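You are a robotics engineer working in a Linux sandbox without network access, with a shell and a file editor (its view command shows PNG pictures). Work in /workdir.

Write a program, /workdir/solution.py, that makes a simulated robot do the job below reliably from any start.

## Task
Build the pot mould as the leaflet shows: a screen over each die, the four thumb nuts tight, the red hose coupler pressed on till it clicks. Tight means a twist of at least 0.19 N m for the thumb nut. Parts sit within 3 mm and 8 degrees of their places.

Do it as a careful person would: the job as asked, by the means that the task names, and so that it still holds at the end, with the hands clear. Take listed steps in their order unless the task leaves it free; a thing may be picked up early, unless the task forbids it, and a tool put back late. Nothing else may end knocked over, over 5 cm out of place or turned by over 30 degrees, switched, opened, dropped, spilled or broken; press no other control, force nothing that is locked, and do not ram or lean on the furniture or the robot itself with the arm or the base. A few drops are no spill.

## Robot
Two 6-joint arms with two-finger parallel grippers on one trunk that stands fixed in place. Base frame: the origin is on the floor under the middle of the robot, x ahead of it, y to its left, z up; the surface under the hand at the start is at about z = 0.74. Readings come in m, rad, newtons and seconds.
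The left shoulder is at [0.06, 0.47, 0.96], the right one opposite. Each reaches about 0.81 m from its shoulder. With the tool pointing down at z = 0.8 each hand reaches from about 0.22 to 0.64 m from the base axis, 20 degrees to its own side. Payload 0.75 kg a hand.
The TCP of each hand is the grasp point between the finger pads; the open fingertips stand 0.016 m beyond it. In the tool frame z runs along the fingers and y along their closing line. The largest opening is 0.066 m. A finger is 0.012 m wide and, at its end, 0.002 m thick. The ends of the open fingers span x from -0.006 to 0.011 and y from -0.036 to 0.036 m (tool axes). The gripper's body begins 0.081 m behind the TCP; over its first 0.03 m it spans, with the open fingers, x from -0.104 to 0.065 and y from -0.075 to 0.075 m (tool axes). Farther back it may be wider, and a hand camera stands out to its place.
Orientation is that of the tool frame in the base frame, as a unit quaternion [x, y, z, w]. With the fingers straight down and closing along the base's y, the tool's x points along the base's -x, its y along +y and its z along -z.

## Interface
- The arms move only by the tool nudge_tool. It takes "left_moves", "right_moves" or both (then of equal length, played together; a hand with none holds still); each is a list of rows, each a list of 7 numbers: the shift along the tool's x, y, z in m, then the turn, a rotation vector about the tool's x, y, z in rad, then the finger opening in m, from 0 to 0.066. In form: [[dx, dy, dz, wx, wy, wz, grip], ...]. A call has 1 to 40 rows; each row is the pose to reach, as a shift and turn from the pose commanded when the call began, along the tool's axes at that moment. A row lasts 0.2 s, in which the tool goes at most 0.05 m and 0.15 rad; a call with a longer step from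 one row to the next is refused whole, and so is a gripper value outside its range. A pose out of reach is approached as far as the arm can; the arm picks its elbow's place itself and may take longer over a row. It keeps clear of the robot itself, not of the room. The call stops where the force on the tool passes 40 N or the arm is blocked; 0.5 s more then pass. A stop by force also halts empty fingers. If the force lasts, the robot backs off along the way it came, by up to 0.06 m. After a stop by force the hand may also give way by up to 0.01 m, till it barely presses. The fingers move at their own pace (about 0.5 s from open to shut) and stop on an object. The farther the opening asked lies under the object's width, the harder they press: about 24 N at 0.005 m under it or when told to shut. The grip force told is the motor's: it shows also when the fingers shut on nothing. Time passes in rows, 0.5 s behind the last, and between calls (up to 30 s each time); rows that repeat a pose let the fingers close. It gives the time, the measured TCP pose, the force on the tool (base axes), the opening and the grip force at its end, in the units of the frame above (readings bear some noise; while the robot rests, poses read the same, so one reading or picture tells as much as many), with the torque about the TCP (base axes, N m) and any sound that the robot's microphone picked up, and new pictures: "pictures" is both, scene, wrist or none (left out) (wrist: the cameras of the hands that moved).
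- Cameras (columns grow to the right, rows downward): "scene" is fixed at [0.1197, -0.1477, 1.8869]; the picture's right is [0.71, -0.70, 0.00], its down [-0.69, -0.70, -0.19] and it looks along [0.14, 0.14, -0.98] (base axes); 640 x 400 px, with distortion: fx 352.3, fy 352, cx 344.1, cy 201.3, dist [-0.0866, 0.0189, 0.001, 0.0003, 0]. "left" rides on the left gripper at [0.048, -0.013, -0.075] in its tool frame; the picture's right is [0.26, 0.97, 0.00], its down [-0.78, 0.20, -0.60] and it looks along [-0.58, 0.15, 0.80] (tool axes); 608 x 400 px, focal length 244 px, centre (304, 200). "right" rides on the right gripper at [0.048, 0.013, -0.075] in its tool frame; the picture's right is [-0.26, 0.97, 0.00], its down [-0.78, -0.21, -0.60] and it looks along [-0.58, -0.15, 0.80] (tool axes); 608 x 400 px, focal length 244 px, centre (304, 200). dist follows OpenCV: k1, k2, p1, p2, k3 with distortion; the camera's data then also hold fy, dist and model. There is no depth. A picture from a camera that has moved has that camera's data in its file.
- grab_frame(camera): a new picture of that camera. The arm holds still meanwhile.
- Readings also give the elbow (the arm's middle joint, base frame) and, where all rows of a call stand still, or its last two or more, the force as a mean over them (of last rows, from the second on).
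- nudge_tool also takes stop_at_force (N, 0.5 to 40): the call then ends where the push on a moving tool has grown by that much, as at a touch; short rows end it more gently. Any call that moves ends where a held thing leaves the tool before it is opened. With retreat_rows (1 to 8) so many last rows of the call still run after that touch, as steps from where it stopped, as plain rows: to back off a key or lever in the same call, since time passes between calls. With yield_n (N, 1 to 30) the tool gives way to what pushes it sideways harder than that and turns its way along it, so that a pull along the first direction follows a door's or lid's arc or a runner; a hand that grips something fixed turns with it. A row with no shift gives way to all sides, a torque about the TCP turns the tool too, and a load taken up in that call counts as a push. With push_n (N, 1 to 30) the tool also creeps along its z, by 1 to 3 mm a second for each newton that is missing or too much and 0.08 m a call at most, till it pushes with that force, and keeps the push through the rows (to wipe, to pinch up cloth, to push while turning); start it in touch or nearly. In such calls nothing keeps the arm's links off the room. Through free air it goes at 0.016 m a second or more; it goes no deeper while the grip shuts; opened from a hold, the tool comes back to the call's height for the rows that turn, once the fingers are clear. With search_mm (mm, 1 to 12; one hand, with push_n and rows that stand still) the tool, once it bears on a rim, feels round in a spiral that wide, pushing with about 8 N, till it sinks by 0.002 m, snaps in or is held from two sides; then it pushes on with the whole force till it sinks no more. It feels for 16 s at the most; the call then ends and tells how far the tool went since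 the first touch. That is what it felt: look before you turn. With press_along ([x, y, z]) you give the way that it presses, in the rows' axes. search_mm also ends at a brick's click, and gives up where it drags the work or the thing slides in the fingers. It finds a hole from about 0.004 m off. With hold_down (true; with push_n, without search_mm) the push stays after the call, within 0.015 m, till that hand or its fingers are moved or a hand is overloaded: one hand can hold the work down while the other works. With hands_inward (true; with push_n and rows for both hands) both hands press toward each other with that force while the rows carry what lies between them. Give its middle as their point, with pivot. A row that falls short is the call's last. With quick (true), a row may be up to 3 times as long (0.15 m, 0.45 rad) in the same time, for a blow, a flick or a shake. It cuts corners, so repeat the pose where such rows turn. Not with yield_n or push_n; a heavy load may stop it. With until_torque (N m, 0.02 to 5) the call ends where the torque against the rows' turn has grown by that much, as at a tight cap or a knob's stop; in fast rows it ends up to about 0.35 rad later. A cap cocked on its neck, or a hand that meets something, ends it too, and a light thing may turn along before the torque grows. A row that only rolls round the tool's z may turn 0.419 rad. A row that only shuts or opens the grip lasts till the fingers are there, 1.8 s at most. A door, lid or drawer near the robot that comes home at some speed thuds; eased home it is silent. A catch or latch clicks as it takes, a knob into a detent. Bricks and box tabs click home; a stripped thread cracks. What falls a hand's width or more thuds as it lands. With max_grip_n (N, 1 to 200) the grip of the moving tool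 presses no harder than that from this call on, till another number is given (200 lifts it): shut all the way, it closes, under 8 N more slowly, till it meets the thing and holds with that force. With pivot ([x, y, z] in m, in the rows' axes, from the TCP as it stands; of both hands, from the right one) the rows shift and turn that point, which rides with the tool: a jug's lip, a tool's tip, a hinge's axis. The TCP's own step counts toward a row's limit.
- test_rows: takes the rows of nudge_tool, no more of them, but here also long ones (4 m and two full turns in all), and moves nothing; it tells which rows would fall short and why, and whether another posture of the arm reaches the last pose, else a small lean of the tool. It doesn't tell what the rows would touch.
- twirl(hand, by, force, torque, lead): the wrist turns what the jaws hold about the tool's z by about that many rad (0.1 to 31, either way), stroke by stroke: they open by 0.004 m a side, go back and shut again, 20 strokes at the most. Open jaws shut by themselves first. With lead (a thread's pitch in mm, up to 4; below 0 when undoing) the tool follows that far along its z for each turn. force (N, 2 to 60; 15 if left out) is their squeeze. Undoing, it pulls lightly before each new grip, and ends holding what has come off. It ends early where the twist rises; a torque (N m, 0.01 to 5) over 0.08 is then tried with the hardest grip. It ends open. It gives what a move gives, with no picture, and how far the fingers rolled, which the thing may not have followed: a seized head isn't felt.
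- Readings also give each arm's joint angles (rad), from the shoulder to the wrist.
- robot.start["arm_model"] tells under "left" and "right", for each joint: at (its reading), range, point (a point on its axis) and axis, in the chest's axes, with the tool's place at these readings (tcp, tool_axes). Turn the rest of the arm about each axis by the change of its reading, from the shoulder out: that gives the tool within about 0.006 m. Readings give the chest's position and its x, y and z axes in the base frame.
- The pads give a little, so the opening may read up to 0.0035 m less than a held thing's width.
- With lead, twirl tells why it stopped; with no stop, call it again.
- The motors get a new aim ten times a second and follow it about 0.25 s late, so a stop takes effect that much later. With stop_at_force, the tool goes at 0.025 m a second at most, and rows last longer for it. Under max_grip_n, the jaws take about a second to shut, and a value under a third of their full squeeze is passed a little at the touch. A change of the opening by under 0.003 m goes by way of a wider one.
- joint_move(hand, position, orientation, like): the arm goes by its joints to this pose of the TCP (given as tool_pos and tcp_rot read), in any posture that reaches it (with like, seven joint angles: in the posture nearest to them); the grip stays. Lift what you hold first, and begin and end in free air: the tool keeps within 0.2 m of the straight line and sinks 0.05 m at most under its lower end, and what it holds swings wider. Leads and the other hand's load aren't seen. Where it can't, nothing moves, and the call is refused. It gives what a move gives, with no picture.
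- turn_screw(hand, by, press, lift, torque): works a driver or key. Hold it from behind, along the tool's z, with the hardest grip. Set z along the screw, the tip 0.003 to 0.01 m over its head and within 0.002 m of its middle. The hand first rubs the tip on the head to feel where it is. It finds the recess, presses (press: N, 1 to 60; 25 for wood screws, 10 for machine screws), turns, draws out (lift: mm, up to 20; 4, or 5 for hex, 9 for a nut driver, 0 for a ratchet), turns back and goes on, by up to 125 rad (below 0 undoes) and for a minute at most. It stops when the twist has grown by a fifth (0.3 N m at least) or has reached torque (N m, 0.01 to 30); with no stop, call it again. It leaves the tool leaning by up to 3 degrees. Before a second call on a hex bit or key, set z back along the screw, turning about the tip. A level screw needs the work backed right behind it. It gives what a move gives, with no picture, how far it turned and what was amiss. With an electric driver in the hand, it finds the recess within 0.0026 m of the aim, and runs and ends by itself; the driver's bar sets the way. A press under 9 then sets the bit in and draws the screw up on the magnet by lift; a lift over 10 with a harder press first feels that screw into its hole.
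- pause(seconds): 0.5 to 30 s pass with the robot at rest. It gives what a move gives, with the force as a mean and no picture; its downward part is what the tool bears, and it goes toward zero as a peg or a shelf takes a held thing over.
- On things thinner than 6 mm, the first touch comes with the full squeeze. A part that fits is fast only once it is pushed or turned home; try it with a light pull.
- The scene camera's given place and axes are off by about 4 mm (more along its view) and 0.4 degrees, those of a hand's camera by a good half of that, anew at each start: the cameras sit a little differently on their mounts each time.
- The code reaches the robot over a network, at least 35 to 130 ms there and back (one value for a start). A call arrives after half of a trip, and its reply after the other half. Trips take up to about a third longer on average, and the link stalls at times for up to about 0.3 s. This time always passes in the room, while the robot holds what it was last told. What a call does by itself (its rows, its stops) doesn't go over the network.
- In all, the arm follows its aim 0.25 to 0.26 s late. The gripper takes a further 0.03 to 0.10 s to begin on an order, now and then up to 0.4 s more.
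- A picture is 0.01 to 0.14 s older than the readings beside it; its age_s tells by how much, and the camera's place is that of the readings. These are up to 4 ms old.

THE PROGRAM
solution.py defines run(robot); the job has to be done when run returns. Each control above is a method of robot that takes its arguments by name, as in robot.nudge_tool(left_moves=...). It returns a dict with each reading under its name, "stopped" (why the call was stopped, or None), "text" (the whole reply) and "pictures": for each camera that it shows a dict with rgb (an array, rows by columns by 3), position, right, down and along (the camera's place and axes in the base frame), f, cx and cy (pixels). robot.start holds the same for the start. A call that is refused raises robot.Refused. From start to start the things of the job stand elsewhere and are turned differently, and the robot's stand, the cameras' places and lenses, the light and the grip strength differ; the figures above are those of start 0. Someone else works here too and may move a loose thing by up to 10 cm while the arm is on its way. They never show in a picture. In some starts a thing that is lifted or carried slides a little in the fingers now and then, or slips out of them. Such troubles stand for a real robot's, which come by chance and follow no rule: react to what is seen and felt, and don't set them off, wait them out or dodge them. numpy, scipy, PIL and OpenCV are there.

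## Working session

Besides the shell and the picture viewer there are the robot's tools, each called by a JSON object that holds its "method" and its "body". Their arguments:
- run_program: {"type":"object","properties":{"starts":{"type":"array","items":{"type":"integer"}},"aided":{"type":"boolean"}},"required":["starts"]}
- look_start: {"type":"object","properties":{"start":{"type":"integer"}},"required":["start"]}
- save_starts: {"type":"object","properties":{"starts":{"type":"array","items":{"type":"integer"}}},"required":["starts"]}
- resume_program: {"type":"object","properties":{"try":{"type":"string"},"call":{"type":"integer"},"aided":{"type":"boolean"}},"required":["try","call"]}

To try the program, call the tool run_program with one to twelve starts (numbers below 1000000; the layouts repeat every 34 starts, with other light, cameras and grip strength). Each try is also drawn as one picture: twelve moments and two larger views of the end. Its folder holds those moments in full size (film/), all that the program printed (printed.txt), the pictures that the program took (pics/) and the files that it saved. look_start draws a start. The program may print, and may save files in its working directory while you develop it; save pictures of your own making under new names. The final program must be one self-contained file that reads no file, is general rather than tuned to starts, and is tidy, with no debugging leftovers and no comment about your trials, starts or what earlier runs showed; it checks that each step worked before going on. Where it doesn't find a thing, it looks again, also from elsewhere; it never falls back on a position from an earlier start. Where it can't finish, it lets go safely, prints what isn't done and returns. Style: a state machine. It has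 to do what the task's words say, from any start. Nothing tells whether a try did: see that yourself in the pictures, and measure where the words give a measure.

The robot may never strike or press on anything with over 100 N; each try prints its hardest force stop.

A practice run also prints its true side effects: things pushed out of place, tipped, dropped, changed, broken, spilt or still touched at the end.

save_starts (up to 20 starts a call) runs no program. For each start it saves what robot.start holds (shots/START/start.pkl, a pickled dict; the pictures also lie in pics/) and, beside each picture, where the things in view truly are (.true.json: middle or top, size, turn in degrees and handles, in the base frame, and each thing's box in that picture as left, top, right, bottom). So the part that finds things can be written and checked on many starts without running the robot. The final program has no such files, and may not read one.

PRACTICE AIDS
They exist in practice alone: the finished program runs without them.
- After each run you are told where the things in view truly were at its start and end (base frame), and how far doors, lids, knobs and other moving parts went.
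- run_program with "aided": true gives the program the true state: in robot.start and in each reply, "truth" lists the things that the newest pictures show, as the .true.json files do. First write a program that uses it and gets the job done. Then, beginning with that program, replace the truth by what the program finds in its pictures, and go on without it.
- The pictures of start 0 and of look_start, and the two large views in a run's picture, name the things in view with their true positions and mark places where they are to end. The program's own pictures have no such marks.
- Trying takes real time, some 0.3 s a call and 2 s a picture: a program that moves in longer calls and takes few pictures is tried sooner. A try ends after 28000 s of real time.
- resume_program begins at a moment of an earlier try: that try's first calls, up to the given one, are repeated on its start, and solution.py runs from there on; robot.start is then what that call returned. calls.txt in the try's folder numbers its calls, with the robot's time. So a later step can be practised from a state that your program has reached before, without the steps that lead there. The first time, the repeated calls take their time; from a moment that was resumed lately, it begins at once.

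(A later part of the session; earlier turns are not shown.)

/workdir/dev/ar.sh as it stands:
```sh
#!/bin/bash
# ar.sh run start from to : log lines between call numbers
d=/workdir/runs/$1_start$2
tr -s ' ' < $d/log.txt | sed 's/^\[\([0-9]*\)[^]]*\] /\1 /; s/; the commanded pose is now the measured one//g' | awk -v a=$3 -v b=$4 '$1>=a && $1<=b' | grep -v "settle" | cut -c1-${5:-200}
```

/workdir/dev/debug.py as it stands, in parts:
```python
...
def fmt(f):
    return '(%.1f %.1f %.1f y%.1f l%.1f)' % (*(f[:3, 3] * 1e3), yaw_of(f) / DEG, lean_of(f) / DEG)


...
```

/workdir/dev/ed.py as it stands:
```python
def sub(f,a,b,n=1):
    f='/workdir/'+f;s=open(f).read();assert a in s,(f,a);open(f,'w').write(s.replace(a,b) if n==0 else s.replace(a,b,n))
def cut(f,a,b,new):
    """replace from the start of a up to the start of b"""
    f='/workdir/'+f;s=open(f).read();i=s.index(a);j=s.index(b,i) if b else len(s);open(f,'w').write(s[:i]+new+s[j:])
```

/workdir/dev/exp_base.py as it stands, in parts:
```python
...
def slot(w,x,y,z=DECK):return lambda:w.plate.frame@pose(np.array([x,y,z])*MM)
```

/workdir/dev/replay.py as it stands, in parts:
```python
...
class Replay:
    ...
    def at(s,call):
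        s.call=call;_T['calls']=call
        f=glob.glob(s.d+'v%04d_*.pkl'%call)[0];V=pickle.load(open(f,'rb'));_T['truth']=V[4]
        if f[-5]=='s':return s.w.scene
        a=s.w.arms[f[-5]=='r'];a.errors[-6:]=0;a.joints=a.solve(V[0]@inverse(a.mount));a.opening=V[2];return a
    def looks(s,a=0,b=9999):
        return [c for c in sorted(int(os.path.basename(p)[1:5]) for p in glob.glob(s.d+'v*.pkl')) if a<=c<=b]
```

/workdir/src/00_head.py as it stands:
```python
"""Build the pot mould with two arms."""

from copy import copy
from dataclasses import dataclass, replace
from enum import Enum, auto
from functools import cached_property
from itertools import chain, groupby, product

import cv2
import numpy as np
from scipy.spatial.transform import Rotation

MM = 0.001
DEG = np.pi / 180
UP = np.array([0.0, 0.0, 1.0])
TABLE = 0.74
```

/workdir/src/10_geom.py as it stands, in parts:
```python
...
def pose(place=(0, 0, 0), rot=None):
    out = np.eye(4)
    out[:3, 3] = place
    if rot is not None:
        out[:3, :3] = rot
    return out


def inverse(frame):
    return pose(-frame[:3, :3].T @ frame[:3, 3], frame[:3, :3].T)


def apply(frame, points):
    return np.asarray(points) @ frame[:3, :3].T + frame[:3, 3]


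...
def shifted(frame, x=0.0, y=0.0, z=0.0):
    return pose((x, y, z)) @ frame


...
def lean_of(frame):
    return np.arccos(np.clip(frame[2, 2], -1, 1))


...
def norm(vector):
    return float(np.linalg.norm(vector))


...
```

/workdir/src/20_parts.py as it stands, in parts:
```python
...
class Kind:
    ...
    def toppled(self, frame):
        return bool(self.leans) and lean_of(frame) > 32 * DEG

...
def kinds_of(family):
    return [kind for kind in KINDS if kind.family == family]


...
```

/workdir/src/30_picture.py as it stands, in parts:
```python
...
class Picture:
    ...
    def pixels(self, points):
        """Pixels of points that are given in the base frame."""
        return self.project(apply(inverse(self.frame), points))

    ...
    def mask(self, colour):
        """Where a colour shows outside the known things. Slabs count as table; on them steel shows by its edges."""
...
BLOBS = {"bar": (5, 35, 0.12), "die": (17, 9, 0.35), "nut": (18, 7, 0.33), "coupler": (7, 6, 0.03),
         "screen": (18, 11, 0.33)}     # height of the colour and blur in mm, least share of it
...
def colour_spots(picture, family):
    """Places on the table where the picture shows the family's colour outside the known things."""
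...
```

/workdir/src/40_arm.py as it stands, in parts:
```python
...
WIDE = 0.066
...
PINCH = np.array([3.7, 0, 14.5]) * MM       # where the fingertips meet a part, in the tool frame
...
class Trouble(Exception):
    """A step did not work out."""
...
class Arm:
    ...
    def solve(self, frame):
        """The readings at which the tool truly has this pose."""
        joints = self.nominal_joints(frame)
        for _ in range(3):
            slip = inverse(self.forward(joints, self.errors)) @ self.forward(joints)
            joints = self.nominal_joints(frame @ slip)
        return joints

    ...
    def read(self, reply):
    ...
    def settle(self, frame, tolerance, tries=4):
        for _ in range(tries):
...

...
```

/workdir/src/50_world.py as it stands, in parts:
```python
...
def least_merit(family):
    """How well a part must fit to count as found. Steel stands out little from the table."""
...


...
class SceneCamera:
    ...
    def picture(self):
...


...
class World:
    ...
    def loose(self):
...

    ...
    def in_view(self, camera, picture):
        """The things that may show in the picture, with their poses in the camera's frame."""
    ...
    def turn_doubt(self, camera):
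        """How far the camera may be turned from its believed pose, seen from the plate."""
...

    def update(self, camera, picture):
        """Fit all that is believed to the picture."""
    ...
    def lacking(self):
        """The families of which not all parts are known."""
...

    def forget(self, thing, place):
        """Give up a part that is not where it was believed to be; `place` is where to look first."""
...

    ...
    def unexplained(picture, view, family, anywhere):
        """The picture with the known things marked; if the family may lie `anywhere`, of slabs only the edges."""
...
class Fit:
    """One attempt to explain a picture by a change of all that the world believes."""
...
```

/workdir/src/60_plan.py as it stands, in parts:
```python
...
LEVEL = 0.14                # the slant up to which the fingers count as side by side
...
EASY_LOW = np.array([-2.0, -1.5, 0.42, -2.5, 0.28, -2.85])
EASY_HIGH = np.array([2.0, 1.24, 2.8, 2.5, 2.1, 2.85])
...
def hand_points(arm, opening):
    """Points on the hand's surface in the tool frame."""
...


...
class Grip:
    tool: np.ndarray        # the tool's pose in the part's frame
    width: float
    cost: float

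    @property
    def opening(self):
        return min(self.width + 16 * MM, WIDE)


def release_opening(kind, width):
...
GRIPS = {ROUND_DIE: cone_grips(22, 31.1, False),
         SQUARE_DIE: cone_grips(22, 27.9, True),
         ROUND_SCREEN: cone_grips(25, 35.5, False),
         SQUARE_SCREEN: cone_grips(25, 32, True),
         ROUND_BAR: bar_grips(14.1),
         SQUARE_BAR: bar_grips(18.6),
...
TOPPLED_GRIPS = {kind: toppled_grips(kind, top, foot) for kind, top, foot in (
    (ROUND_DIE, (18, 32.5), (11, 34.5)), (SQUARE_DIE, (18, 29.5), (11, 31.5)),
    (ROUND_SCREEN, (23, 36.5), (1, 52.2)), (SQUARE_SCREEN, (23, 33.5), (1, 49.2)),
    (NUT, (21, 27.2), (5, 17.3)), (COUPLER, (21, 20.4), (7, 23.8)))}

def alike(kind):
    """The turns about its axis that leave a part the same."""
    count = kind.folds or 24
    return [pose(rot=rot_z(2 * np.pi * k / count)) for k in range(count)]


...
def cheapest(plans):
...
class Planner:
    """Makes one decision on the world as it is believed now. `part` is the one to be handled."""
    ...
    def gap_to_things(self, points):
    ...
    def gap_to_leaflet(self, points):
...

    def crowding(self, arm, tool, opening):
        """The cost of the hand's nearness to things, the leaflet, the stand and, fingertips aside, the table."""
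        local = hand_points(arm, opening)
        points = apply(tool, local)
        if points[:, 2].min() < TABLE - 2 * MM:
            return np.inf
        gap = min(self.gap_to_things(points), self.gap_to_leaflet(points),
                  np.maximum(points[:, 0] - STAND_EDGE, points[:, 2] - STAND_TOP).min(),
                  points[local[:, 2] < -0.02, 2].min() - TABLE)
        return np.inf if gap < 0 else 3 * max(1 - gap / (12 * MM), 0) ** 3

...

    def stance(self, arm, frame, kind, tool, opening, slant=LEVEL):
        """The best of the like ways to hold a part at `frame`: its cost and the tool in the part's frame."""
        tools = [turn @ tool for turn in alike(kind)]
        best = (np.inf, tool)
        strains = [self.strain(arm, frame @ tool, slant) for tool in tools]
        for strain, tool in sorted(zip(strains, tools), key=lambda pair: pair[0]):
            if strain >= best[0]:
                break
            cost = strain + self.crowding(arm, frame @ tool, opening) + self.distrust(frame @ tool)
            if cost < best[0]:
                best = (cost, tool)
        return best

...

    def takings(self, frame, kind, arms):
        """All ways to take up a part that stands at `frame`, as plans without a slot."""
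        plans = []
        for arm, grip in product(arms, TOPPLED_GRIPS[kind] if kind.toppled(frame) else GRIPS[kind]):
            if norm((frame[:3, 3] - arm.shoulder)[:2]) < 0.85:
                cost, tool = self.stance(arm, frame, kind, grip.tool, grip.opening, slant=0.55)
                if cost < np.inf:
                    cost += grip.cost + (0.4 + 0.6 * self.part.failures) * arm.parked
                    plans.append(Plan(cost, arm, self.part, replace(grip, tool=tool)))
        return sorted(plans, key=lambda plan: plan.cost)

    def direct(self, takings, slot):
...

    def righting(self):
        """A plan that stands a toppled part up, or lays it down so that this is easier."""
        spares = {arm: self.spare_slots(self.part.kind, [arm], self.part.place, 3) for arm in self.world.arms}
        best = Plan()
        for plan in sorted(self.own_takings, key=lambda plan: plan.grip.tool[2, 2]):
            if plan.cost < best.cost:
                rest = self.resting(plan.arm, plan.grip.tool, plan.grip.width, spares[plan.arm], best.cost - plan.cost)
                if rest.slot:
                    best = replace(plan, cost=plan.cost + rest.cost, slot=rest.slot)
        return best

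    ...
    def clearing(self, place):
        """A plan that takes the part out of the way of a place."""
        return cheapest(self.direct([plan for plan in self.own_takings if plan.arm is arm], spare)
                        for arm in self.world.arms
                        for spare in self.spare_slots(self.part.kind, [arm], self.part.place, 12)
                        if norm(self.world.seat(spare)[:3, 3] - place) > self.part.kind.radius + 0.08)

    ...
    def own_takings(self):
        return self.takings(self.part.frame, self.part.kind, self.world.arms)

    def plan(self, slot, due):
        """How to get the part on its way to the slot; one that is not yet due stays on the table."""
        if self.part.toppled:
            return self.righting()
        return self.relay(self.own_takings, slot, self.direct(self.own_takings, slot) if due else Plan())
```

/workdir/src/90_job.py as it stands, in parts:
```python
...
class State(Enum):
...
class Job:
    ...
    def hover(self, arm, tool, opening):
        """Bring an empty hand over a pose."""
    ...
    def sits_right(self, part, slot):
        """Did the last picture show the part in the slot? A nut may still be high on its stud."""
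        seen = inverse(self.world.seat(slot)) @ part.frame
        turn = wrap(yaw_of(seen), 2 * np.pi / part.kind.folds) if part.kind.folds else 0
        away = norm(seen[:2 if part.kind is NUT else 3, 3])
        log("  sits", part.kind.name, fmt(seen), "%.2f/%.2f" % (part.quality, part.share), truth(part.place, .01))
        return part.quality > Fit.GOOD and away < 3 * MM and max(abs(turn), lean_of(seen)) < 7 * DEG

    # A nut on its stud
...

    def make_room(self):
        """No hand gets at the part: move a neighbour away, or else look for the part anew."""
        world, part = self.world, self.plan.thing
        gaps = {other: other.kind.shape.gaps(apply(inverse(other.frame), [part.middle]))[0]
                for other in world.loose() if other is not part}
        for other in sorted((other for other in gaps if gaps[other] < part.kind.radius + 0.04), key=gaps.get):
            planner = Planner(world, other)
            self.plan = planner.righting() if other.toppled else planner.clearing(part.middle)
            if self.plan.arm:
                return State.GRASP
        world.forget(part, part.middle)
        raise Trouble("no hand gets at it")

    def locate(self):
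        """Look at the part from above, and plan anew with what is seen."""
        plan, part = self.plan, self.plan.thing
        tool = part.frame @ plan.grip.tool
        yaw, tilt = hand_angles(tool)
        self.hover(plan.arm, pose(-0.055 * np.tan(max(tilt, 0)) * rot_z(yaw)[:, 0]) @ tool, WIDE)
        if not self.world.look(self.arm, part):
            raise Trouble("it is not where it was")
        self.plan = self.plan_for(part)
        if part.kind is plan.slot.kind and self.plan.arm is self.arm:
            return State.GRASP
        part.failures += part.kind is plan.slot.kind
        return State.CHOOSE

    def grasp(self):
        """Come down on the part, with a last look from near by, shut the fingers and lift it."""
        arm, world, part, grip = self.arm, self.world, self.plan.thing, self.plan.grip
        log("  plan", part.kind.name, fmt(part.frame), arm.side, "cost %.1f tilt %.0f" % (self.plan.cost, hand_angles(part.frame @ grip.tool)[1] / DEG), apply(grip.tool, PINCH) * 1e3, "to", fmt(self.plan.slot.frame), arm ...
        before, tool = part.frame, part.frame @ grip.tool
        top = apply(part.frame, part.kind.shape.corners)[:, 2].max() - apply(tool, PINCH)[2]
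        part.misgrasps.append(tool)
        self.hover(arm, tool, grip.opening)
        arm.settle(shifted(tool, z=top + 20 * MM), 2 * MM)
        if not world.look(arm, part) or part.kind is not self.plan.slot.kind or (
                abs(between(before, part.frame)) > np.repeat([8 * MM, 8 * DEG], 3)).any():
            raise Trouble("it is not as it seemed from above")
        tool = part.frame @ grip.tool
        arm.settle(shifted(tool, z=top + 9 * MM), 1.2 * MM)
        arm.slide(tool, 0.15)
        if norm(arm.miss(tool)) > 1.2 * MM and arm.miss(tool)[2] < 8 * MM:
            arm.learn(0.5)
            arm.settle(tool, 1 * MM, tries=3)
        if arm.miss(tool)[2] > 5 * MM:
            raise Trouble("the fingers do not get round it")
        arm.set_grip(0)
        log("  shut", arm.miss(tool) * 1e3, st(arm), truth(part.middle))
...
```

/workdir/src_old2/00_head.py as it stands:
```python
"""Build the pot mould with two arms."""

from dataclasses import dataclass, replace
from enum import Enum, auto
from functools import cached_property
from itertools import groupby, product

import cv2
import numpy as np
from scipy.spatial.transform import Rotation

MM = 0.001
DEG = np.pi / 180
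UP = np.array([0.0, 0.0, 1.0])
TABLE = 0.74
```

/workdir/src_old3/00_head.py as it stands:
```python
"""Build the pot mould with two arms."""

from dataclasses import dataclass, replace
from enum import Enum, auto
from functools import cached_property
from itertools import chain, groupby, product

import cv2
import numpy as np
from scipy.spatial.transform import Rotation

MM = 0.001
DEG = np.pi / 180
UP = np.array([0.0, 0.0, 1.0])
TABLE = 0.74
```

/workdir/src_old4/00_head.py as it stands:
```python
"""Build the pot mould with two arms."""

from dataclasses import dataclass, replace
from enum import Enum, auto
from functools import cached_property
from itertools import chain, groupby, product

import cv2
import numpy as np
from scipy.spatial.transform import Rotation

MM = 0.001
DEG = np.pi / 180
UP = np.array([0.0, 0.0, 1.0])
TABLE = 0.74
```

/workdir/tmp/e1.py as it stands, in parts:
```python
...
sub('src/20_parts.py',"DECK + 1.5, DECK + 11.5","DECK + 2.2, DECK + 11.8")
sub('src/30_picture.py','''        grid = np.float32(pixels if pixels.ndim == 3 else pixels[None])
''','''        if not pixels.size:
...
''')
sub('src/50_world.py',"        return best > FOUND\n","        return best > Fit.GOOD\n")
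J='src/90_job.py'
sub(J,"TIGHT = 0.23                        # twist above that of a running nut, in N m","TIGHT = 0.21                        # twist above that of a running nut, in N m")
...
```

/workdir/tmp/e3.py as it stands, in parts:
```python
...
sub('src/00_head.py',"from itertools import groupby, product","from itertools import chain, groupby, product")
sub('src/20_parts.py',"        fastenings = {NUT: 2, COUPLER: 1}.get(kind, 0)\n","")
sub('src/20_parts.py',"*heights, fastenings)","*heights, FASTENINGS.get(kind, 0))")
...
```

View /workdir/tmp/m.jpg

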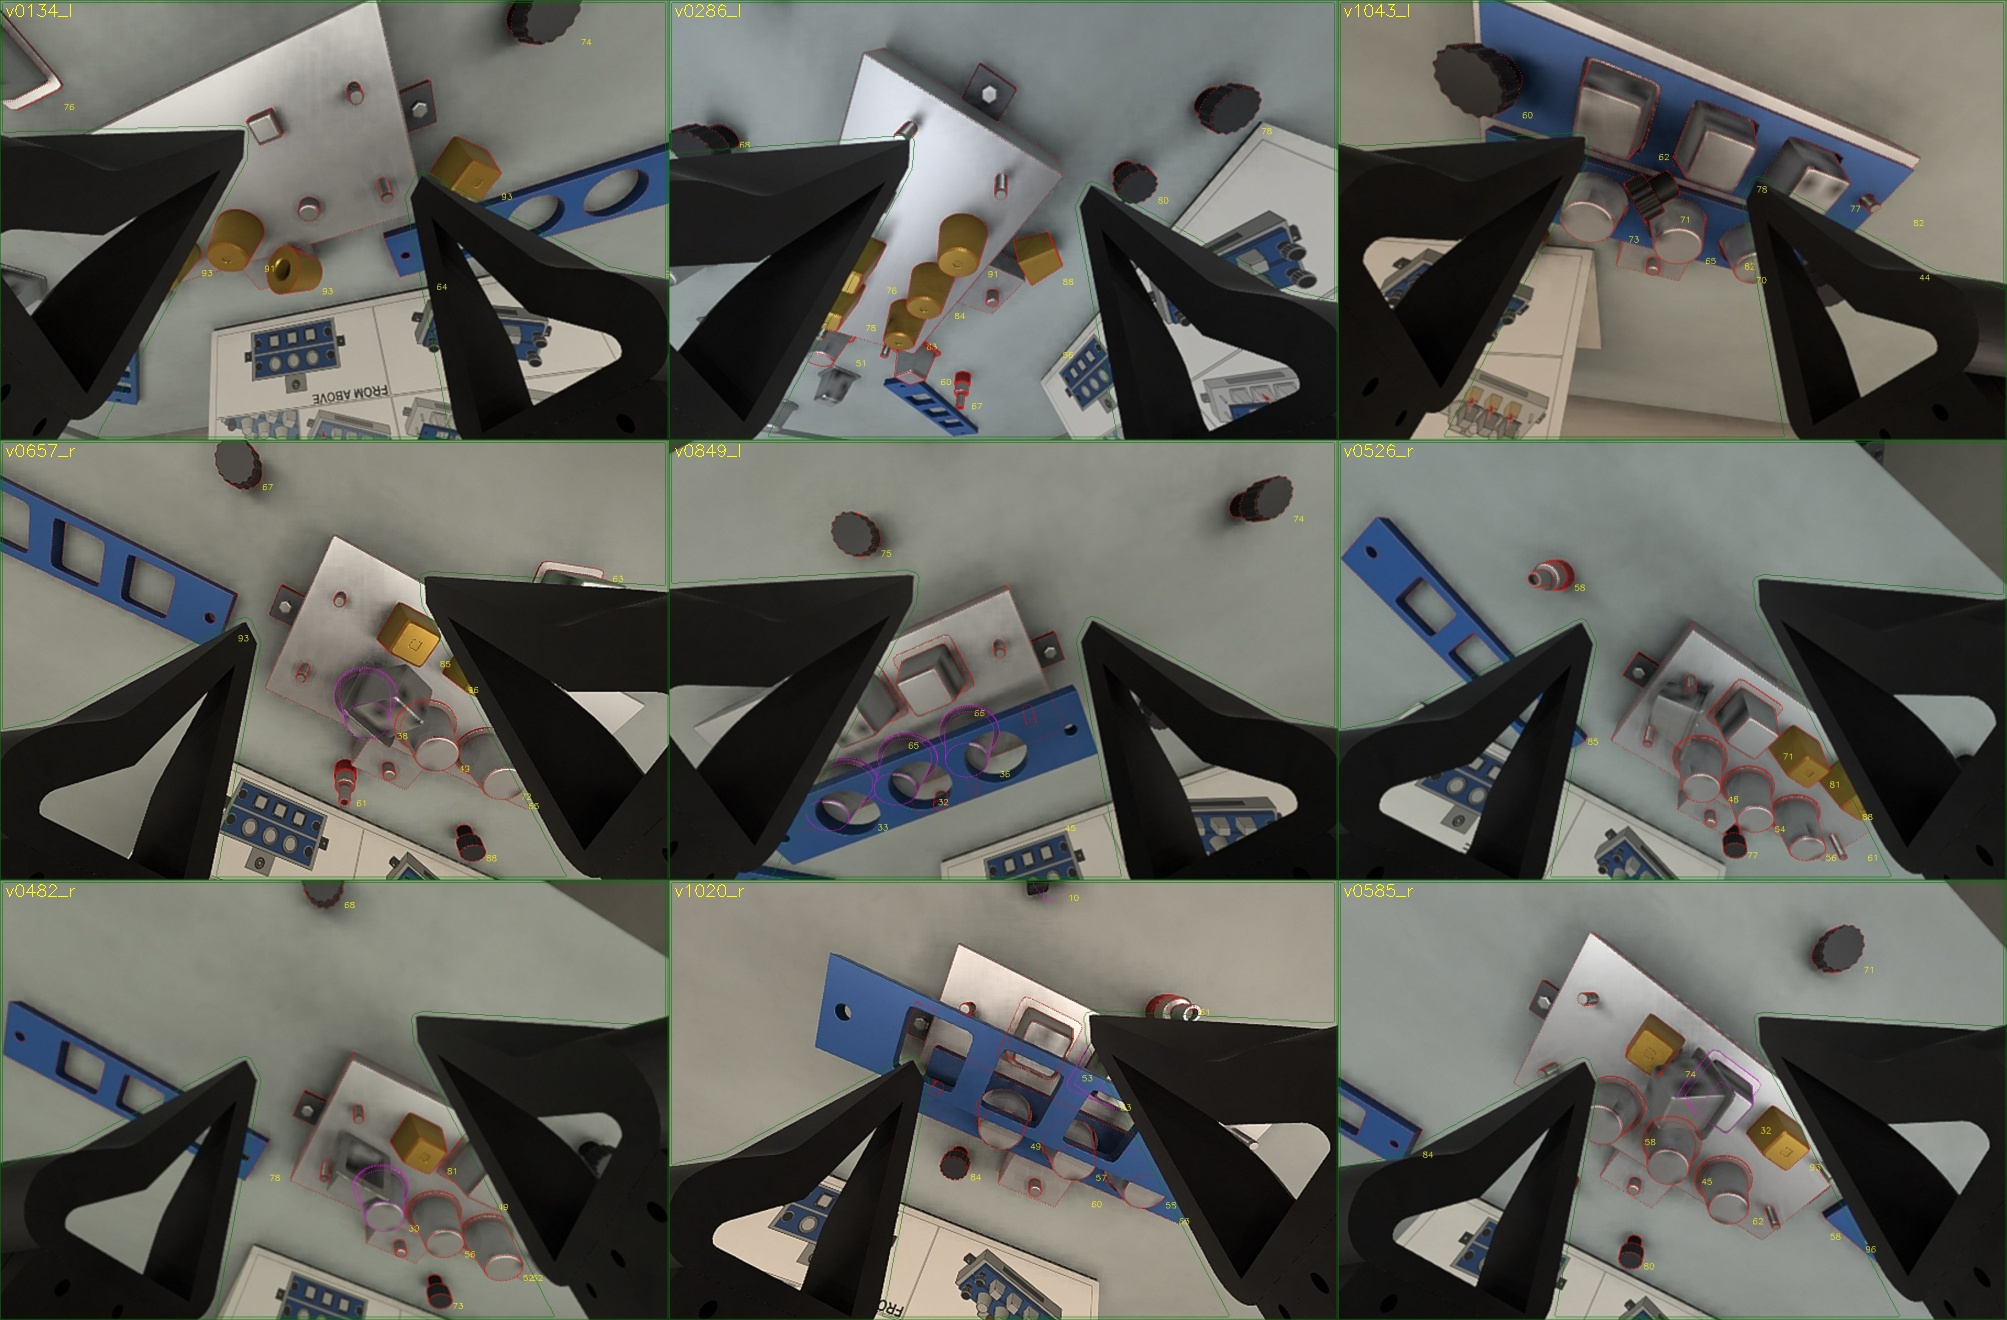

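```bash
cd /workdir && dev/ar.sh 025 114 218 266 250 | grep -v "look\|seek" | head -40; for k in "round die" "square die" "round screen" "square screen" "round-hole bar" "square-hole bar" "thumb nut" "hose coupler"; do echo -n "$k: "; grep -h "sits $k" runs/02[045]_*/log.txt | sed 's/.*) \([0-9.]*\)\/.*/\1/' | cut -c1-4 | sort -n | awk '{a[NR]=$1} END {for(i=1;i<=8;i++) printf "%s ",a[i]; print "... med",a[int(NR/2)],"n",NR}'; done
```

```text
223 shut [-1.7 0.47 -0.44] F [-1. -0. 2.] M [ 0. 0.06 -0.03] open 27.9 sq 24 [('square die', [0.458, 0.18, 0.757], -13.0, 0, [0.74, 0.774])]
224 CARRY
226 held square die 0.91 ['0.91', '0.85', '0.83'] [ 0.27 0.09 0.15 -2.03 12.14 17.89]
226 carry cost 0.1 yaw -90 tilt 24 [-0.78 1.02 0.81 -0.36 1.07 0.95] F [-0. 1. -2.] M [-0.02 0.03 0. ] open 27.9 sq 24
227 ALIGN
229 held square die 0.93 ['0.93', '0.87', '0.86'] [ 0.27 0.07 0.13 -3.67 1.09 8.22]
234 held square die 0.94 ['0.94', '0.87', '0.86'] [ 0.15 0.05 0.14 -3.67 0.97 3.52]
239 over [-1.03 1.87 12.39] F [-2. 3. -1.] M [-0.01 -0.03 -0.01] open 27.0 sq 23 
239 INSERT
240 wiggle 0.0 [-0.22 0.71 3.85] F [1. 0. 7.] M [ 0.1 -0.07 0.05] open 27.0 sq 24
241 wiggle 0.0 [-0.07 0.3 3.9 ] F [-2. 3. 8.] M [0.16 0.04 0.07] open 27.0 sq 24
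242 wiggle 0.0015 [0.12 0.27 3.85] F [ 1. -1. 4.] M [ 0.02 0.16 -0.07] open 27.0 sq 24
243 wiggle 0.0025 [0.03 0.35 3.96] F [ 2. -2. 4.] M [-0.02 0.22 -0.08] open 27.0 sq 24
243 TROUBLE it does not go down to its seat
243 RECOVER
245 CARRY
247 held square die 0.31 ['0.97', '0.91', '0.89'] [ 0.05 -0.03 -3.29 -8.29 11.72 -1.12]
247 carry cost 0.2 yaw -91 tilt 24 [-0.78 1.04 0.76 -0.35 1.12 0.93] F [-0. -1. -2.] M [-0.02 -0.03 -0.03] open 27.0 sq 24
248 ALIGN
250 held square die 0.96 ['0.96', '0.90', '0.89'] [ 0.05 0.02 0.01 -3.36 -1.19 0.93]
254 held square die 0.96 ['0.96', '0.87', '0.90'] [ 0.05 0.02 0. -0.08 -1.3 -2.89]
255 over [ 0.12 -0.25 13.28] F [ 2. -3. -2.] M [0.01 0. 0. ] open 27.0 sq 24 
255 INSERT
256 wiggle 0.0 [-0.18 1.16 3.63] F [ 1. 0. -1.] M [ 0. 0.04 -0.02] open 27.0 sq 24
257 wiggle 0.0 [-0.18 0.36 1.11] F [-2. 4. 2.] M [0.12 0.05 0.07] open 27.0 sq 24
257 RELEASE
262 VERIFY
262 sits square die (0.1 -0.0 0.2 y0.0 l0.3) 0.96/1.00 
262 CHOOSE
262 LOCATE
266 GRASP
266 plan square die (436.3 404.0 740.0 y34.8 l0.0) left cost 0.2 tilt 15 [ 0. 0. 22.] to (-32.0 60.0 32.0 y0.0 l0.0) [-0.3 0.42 2.07 0.42 0.56 -1.25]
round die: 0.00 0.03 0.04 0.08 0.70 0.86 0.89 0.90 ... med 0.94 n 101
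square die: 0.79 0.81 0.82 0.83 0.84 0.84 0.85 0.85 ... med 0.93 n 75
round screen: 0.56 0.60 0.60 0.62 0.62 0.62 0.62 0.63 ... med 0.71 n 68
square screen: 0.60 0.61 0.64 0.66 0.66 0.68 0.68 0.68 ... med 0.73 n 61
round-hole bar: 0.00 0.43 0.87 0.89 0.90 0.90 0.90 0.91 ... med 0.91 n 16
square-hole bar: 0.00 0.47 0.81 0.86 0.86 0.87 0.88 0.88 ... med 0.88 n 18
thumb nut: 0.16 0.64 0.66 0.66 0.67 0.67 0.67 0.68 ... med 0.74 n 111
hose coupler: 0.63 0.69 0.71 0.71 0.72 0.73 0.73 0.74 ... med 0.72 n 10
```

```bash
cd /workdir && export OMP_NUM_THREADS=1; cat > tmp/r.py <<'EOF'
exec(open('/workdir/dev/replay.py').read())
for spec in sys.argv[1:]:
    run,start,a=spec.split(':');R=Replay(run,start,int(a));j=R.job;w=R.w
    p=[p for p in w.loose() if p.kind is j.slot.kind][-1]
    P=Planner(w,p);print(spec,p.kind.name,fmt(p.frame),p.middle,'axis',p.frame[:3,2],len(P.own_takings),[a.shoulder for a in w.arms])
    for t in P.own_takings[:3]:print('  take',t.cost,t.arm.side,(p.frame@t.grip.tool)[2,:3])
    out=[]
    for arm in w.arms:
        for g in TOPPLED_GRIPS[p.kind]:
            for tu in alike(p.kind):
                tool=p.frame@tu@g.tool
                if tool[2,2]>-.3 or abs(tool[2,1])>.7:continue
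                q=arm.solve(tool);room=np.minimum(q-EASY_LOW,EASY_HIGH-q)
                pts=apply(tool,hand_points(arm,g.width+.006))
                out.append((min(room.min()/.1,P.gap_to_things(pts)/.003,P.gap_to_leaflet(pts)/.01),arm.side,'room %.2f j%d'%(room.min(),room.argmin()),'gap %.1f leaf %.0f'%(P.gap_to_things(pts)*1e3,P.gap_to_leaflet(pts)*1e3),tool[2,:3],'w%.0f'%(g.width*1e3)))
    for o in sorted(out,key=lambda o:-o[0])[:5]:print('   ',*o[1:])
EOF
grep "no hand" runs/025_start120/log.txt | head -2; python3 tmp/r.py 025:112:133 025:118:285 025:131:1042 025:120:$(( $(grep "no hand" runs/025_start120/log.txt | head -1 | sed 's/^\[\([0-9]*\).*/\1/') - 1 )) 2>&1 | grep -v "^\["
```

```text
[532 666s] TROUBLE no hand gets at it
[613 986s] TROUBLE no hand gets at it
025:112:133 round die (612.6 52.6 791.9 y17.0 l117.3) [0.63 0.06 0.78] axis [ 0.82  0.34 -0.46] 0 [array([0.06, 0.47, 0.96]), array([ 0.06, -0.47,  0.96])]
    left room 0.01 j1 gap 0.6 leaf 97 [-0.04  0.52 -0.85] w34
    left room 0.07 j1 gap 0.3 leaf 97 [ 0.05  0.52 -0.85] w34
    left room 0.06 j1 gap 0.3 leaf 97 [-0.05 -0.52 -0.85] w34
    left room 0.09 j1 gap -0.1 leaf 97 [ 0.14  0.52 -0.84] w34
    left room 0.09 j1 gap -0.1 leaf 98 [-0.14 -0.52 -0.84] w34
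025:118:285 square die (643.5 81.1 756.0 y56.3 l97.8) [0.65 0.09 0.75] axis [ 0.55  0.82 -0.14] 0 [array([0.06, 0.47, 0.96]), array([ 0.06, -0.47,  0.96])]
    left room 0.09 j1 gap -3.4 leaf 63 [-0.63 -0.14 -0.76] w33
    left room -0.08 j5 gap -6.8 leaf 63 [ 0.63  0.14 -0.76] w33
    left room -0.08 j4 gap -8.7 leaf 64 [ 0.76  0.14 -0.64] w33
    left room -0.42 j2 gap 4.6 leaf 62 [ 0.33  0.14 -0.93] w33
    left room -0.47 j2 gap 4.3 leaf 63 [-0.33 -0.14 -0.93] w33
025:131:1042 thumb nut (497.8 170.2 790.9 y-48.4 l65.9) [0.51 0.16 0.8 ] axis [ 0.6  -0.69  0.41] 0 [array([0.06, 0.47, 0.96]), array([ 0.06, -0.47,  0.96])]
    left room 0.16 j1 gap 2.3 leaf 137 [ 0.19  0.25 -0.95] w27
    left room 0.29 j1 gap 2.0 leaf 152 [ 0.09  0.25 -0.96] w27
    left room 0.47 j1 gap 1.8 leaf 166 [-0.12  0.25 -0.96] w27
    left room 0.39 j1 gap 1.6 leaf 166 [-0.02  0.25 -0.97] w27
    left room 0.53 j1 gap 1.6 leaf 166 [-0.22  0.25 -0.94] w27
025:120:531 square screen (567.7 -68.2 775.7 y155.2 l177.0) [ 0.57 -0.07  0.76] axis [ 0.03 -0.05 -1.  ] 0 [array([0.06, 0.47, 0.96]), array([ 0.06, -0.47,  0.96])]
    right room 0.06 j1 gap -2.6 leaf 148 [ 0.27  0.03 -0.96] w49
    right room -0.02 j2 gap -2.6 leaf 148 [-0.27 -0.03 -0.96] w49
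    right room 0.15 j1 gap -2.9 leaf 148 [ 0.37  0.03 -0.93] w49
    right room 0.12 j1 gap -3.0 leaf 148 [-0.37 -0.03 -0.93] w49
    right room 0.20 j1 gap -3.2 leaf 148 [ 0.46  0.03 -0.89] w49
```

```bash
cd /workdir && cat > tmp/e.py <<'EOF'
from ed import *
P='src/30_picture.py'; W='src/50_world.py'; L='src/60_plan.py'; J='src/90_job.py'; K='src/20_parts.py'
sub(L,'''    cost: float

    @property
    def opening(self):
        return min(self.width + 16 * MM, WIDE)
''','''    cost: float
    margin: float = 16 * MM

    @property
    def opening(self):
        return min(self.width + self.margin, WIDE)
''')
sub(L,'''def alike(kind):''','''def tight_grips(kind):
    """For a part that is wedged in: barely open, a little along its axis, or not so deep."""
    return [replace(grip, tool=shifted(grip.tool, z=along * MM) @ pose(-back * MM * UP), margin=6 * MM,
                    cost=min(grip.cost, 1) + 4 + (abs(along) + back) / 10)
            for grip, along, back in product(GRIPS[kind] + TOPPLED_GRIPS.get(kind, []), (0, 4, -4), (0, 3))
            if along == 0 or grip not in GRIPS[kind]]


def alike(kind):''')
sub(L,'def crowding(self, arm, tool, opening):','def crowding(self, arm, tool, opening, brush=0.0):')
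sub(L,'gap = min(self.gap_to_things(points), self.gap_to_leaflet(points),\n','gap = min(self.gap_to_things(points) + brush, self.gap_to_leaflet(points),\n')
sub(L,'tool, opening, slant=LEVEL):','tool, opening, slant=LEVEL, brush=0.0):')
sub(L,'self.crowding(arm, frame @ tool, opening) +','self.crowding(arm, frame @ tool, opening, brush) +')
cut(L,'    def takings(self','                if cost < np.inf','''    def takings(self, frame, kind, arms, tight=False):
        """All ways to take up a part that rests at `frame`, as plans without a slot. `tight` ones may brush things."""
        plans = []
        choice = tight_grips(kind) if tight else TOPPLED_GRIPS[kind] if kind.toppled(frame) else GRIPS[kind]
        for arm, grip in product(arms, choice):
            if norm((frame[:3, 3] - arm.shoulder)[:2]) < 0.85:
                cost, tool = self.stance(arm, frame, kind, grip.tool, grip.opening, 0.45 + 0.25 * tight, 4 * MM * tight)
''')
sub(L,'''        return self.takings(self.part.frame, self.part.kind, self.world.arms)
''','''        return self.takings(self.part.frame, self.part.kind, self.world.arms)

    def freeing(self):
        """A plan that takes a part out of a tight spot and puts it down in the open."""
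        return self.righting(self.takings(self.part.frame, self.part.kind, self.world.arms, tight=True)[:20])
''')
sub(L,'def righting(self):','def righting(self, takings):')
sub(L,'sorted(self.own_takings, key','sorted(takings, key')
sub(L,'return self.righting()\n','return self.righting(self.own_takings)\n')
sub(L,'''        return cheapest(self.direct([plan for plan in self.own''','''        if self.part.toppled:
            return self.righting(self.own_takings)
        return cheapest(self.direct([plan for plan in self.own''')
cut(J,'    def make_room','    def locate','''    def make_room(self):
        """No hand gets at the part: move a neighbour away, or reach in with little room, or look for it anew."""
        world, part = self.world, self.plan.thing
        gaps = {other: other.kind.shape.gaps(apply(inverse(other.frame), [part.middle]))[0] - part.kind.radius
                for other in world.loose() if other is not part}
        for other in sorted((other for other in gaps if gaps[other] < 0.025), key=gaps.get) + [part]:
            planner = Planner(world, other)
            self.plan = planner.freeing() if other is part else planner.clearing(part.middle)
            if self.plan.arm:
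                return State.GRASP
        world.forget(part, part.middle)
        raise Trouble("no hand gets at it")

''')
sub(J,'''        part.misgrasps.append(tool)
        self.hover(arm, tool, grip.opening)
        arm.settle(shifted(tool, z=top + 20 * MM), 2 * MM)
''','''        way_in = (UP - tool[2, 1] * tool[:3, 1]) / (1 - tool[2, 1] ** 2)
        part.misgrasps.append(tool)
        self.hover(arm, shifted(tool, *(top + 20 * MM) * way_in), grip.opening)
        arm.settle(shifted(tool, *(top + 20 * MM) * way_in), 2 * MM)
''')
sub(J,'shifted(tool, z=top + 9 * MM)','shifted(tool, *(top + 9 * MM) * way_in)')
sub(J,'''        return part.quality > Fit.GOOD and away < 3 * MM and max(abs(turn), lean_of(seen)) < 7 * DEG
''','''        clear = part.quality > least_merit(part.kind.family) + 0.05
        return clear and away < 3 * MM and max(abs(turn), lean_of(seen)) < 7 * DEG
''')
EOF
PYTHONPATH=dev python3 tmp/e.py; export OMP_NUM_THREADS=1; cat > tmp/r.py <<'EOF'
exec(open('/workdir/dev/replay.py').read())
for spec in sys.argv[1:]:
    run,start,a=spec.split(':');R=Replay(run,start,int(a));j=R.job;w=R.w
    p=[p for p in w.loose() if p.kind is j.slot.kind][-1];t=time.time()
    pl=Planner(w,p).freeing();print(spec,'%.1fs'%(time.time()-t),pl.cost,pl.arm and (pl.arm.side,(p.frame@pl.grip.tool)[2,:3],apply(pl.grip.tool,PINCH)*1e3,pl.grip.width,fmt(pl.slot.frame),Planner(w,p).gap_to_things(apply(p.frame@pl.grip.tool,hand_points(pl.arm,pl.grip.opening)))*1e3))
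EOF
python3 tmp/r.py 025:112:133 025:118:285 025:131:1042 025:120:531 2>&1 | grep -v "^\[" &
cat > tmp/r2.py <<'EOF'
exec(open('/workdir/dev/replay.py').read())
cm=colour_merit
for spec in sys.argv[1:]:
    run,start,a,b=spec.split(':');R=Replay(run,start,int(a));j=R.job;w=R.w
    fam=w.lacking()[0]
    for c in R.looks(int(a),int(b)):
        cam=R.at(c);pic=cam.picture();w.update(cam,pic);view=w.in_view(cam,pic);pic=w.unexplained(pic,view,fam,True)
        spots=colour_spots(pic,fam)
        print(spec,c,'doubt %.2f'%(w.turn_doubt(cam)/DEG),[pic.pixels(s+BLOBS[fam][0]*MM*UP).round() for s in spots[:6]])
        im=pic.rgb.copy();im[...,0]=np.where(pic.mask(kinds_of(fam)[0].colour)>0,255,im[...,0]);im[...,1]=np.where(pic.mask('table')>0,np.minimum(im[...,1],205)+50,im[...,1]);im[(pic.known|pic.blind)>0]//=2
        cv2.imwrite('k%s_%d.png'%(start,c),im[...,::-1])
EOF
rm -f tmp/k*.png; python3 tmp/r2.py 025:122:847:852 025:108:1018:1020 025:114:655:660 025:121:524:529 025:127:583:588; wait;  python3 dev/show.py tmp/m.jpg 3 1 0 tmp/k*.png
```

```text
025:122:847:852 849 doubt 0.11 [array([348., 269.]), array([139., 364.])]
025:122:847:852 852 doubt 0.10 [array([281., 267.])]
025:108:1018:1020 1020 doubt 0.10 [array([179., 127.])]
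025:114:655:660 657 doubt 0.09 [array([386., 220.]), array([396., 386.]), array([234., 307.]), array([67., 98.]), array([357., 283.]), array([311., 346.])]
025:114:655:660 660 doubt 0.09 [array([335., 239.]), array([222., 384.]), array([301.,  99.]), array([ 27., 155.]), array([297., 170.]), array([103., 142.])]
025:121:524:529 526 doubt 0.09 [array([566.,  42.]), array([283., 209.]), array([226., 324.]), array([337., 384.]), array([309., 368.]), array([282., 355.])]
025:121:524:529 529 doubt 0.09 [array([479., 385.]), array([564., 103.]), array([566.,  47.]), array([265., 171.]), array([299., 156.]), array([33., 36.])]
025:127:583:588 585 doubt 0.08 [array([263., 251.]), array([225., 342.]), array([285., 385.]), array([294., 192.]), array([354., 238.]), array([315., 388.])]
025:127:583:588 588 doubt 0.09 [array([487., 387.]), array([582., 102.]), array([318., 393.]), array([317., 447.]), array([294., 234.]), array([278., -22.])]
025:112:133 2.2s 22.493369282186098 ('left', array([ 0.05,  0.52, -0.85]), array([-0.,  0.,  7.]), 0.0345, '(-99.8 183.5 18.6 y-149.8 l96.0)', np.float64(4.7008581096851385))
025:118:285 0.7s 18.362590035631257 ('left', array([-0.63, -0.14, -0.76]), array([-0. ,  0. , 16.3]), np.float64(0.032600000000000004), '(-83.2 208.6 17.6 y-176.2 l90.0)', np.float64(-1.4466737596269055))
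025:131:1042 4.1s 6.668652622269779 ('left', array([ 0.1 ,  0.01, -0.99]), array([ 2.6,  0. , 23.5]), 0.0272, '(-101.8 -16.5 -0.0 y-0.0 l0.0)', np.float64(0.7495476910150262))
025:120:531 1.1s 13.858556736157908 ('right', array([ 0.84,  0.03, -0.54]), array([ 0.,  0., -3.]), 0.0492, '(-104.8 -279.5 24.9 y-90.1 l108.0)', np.float64(2.0855454150562474))
```

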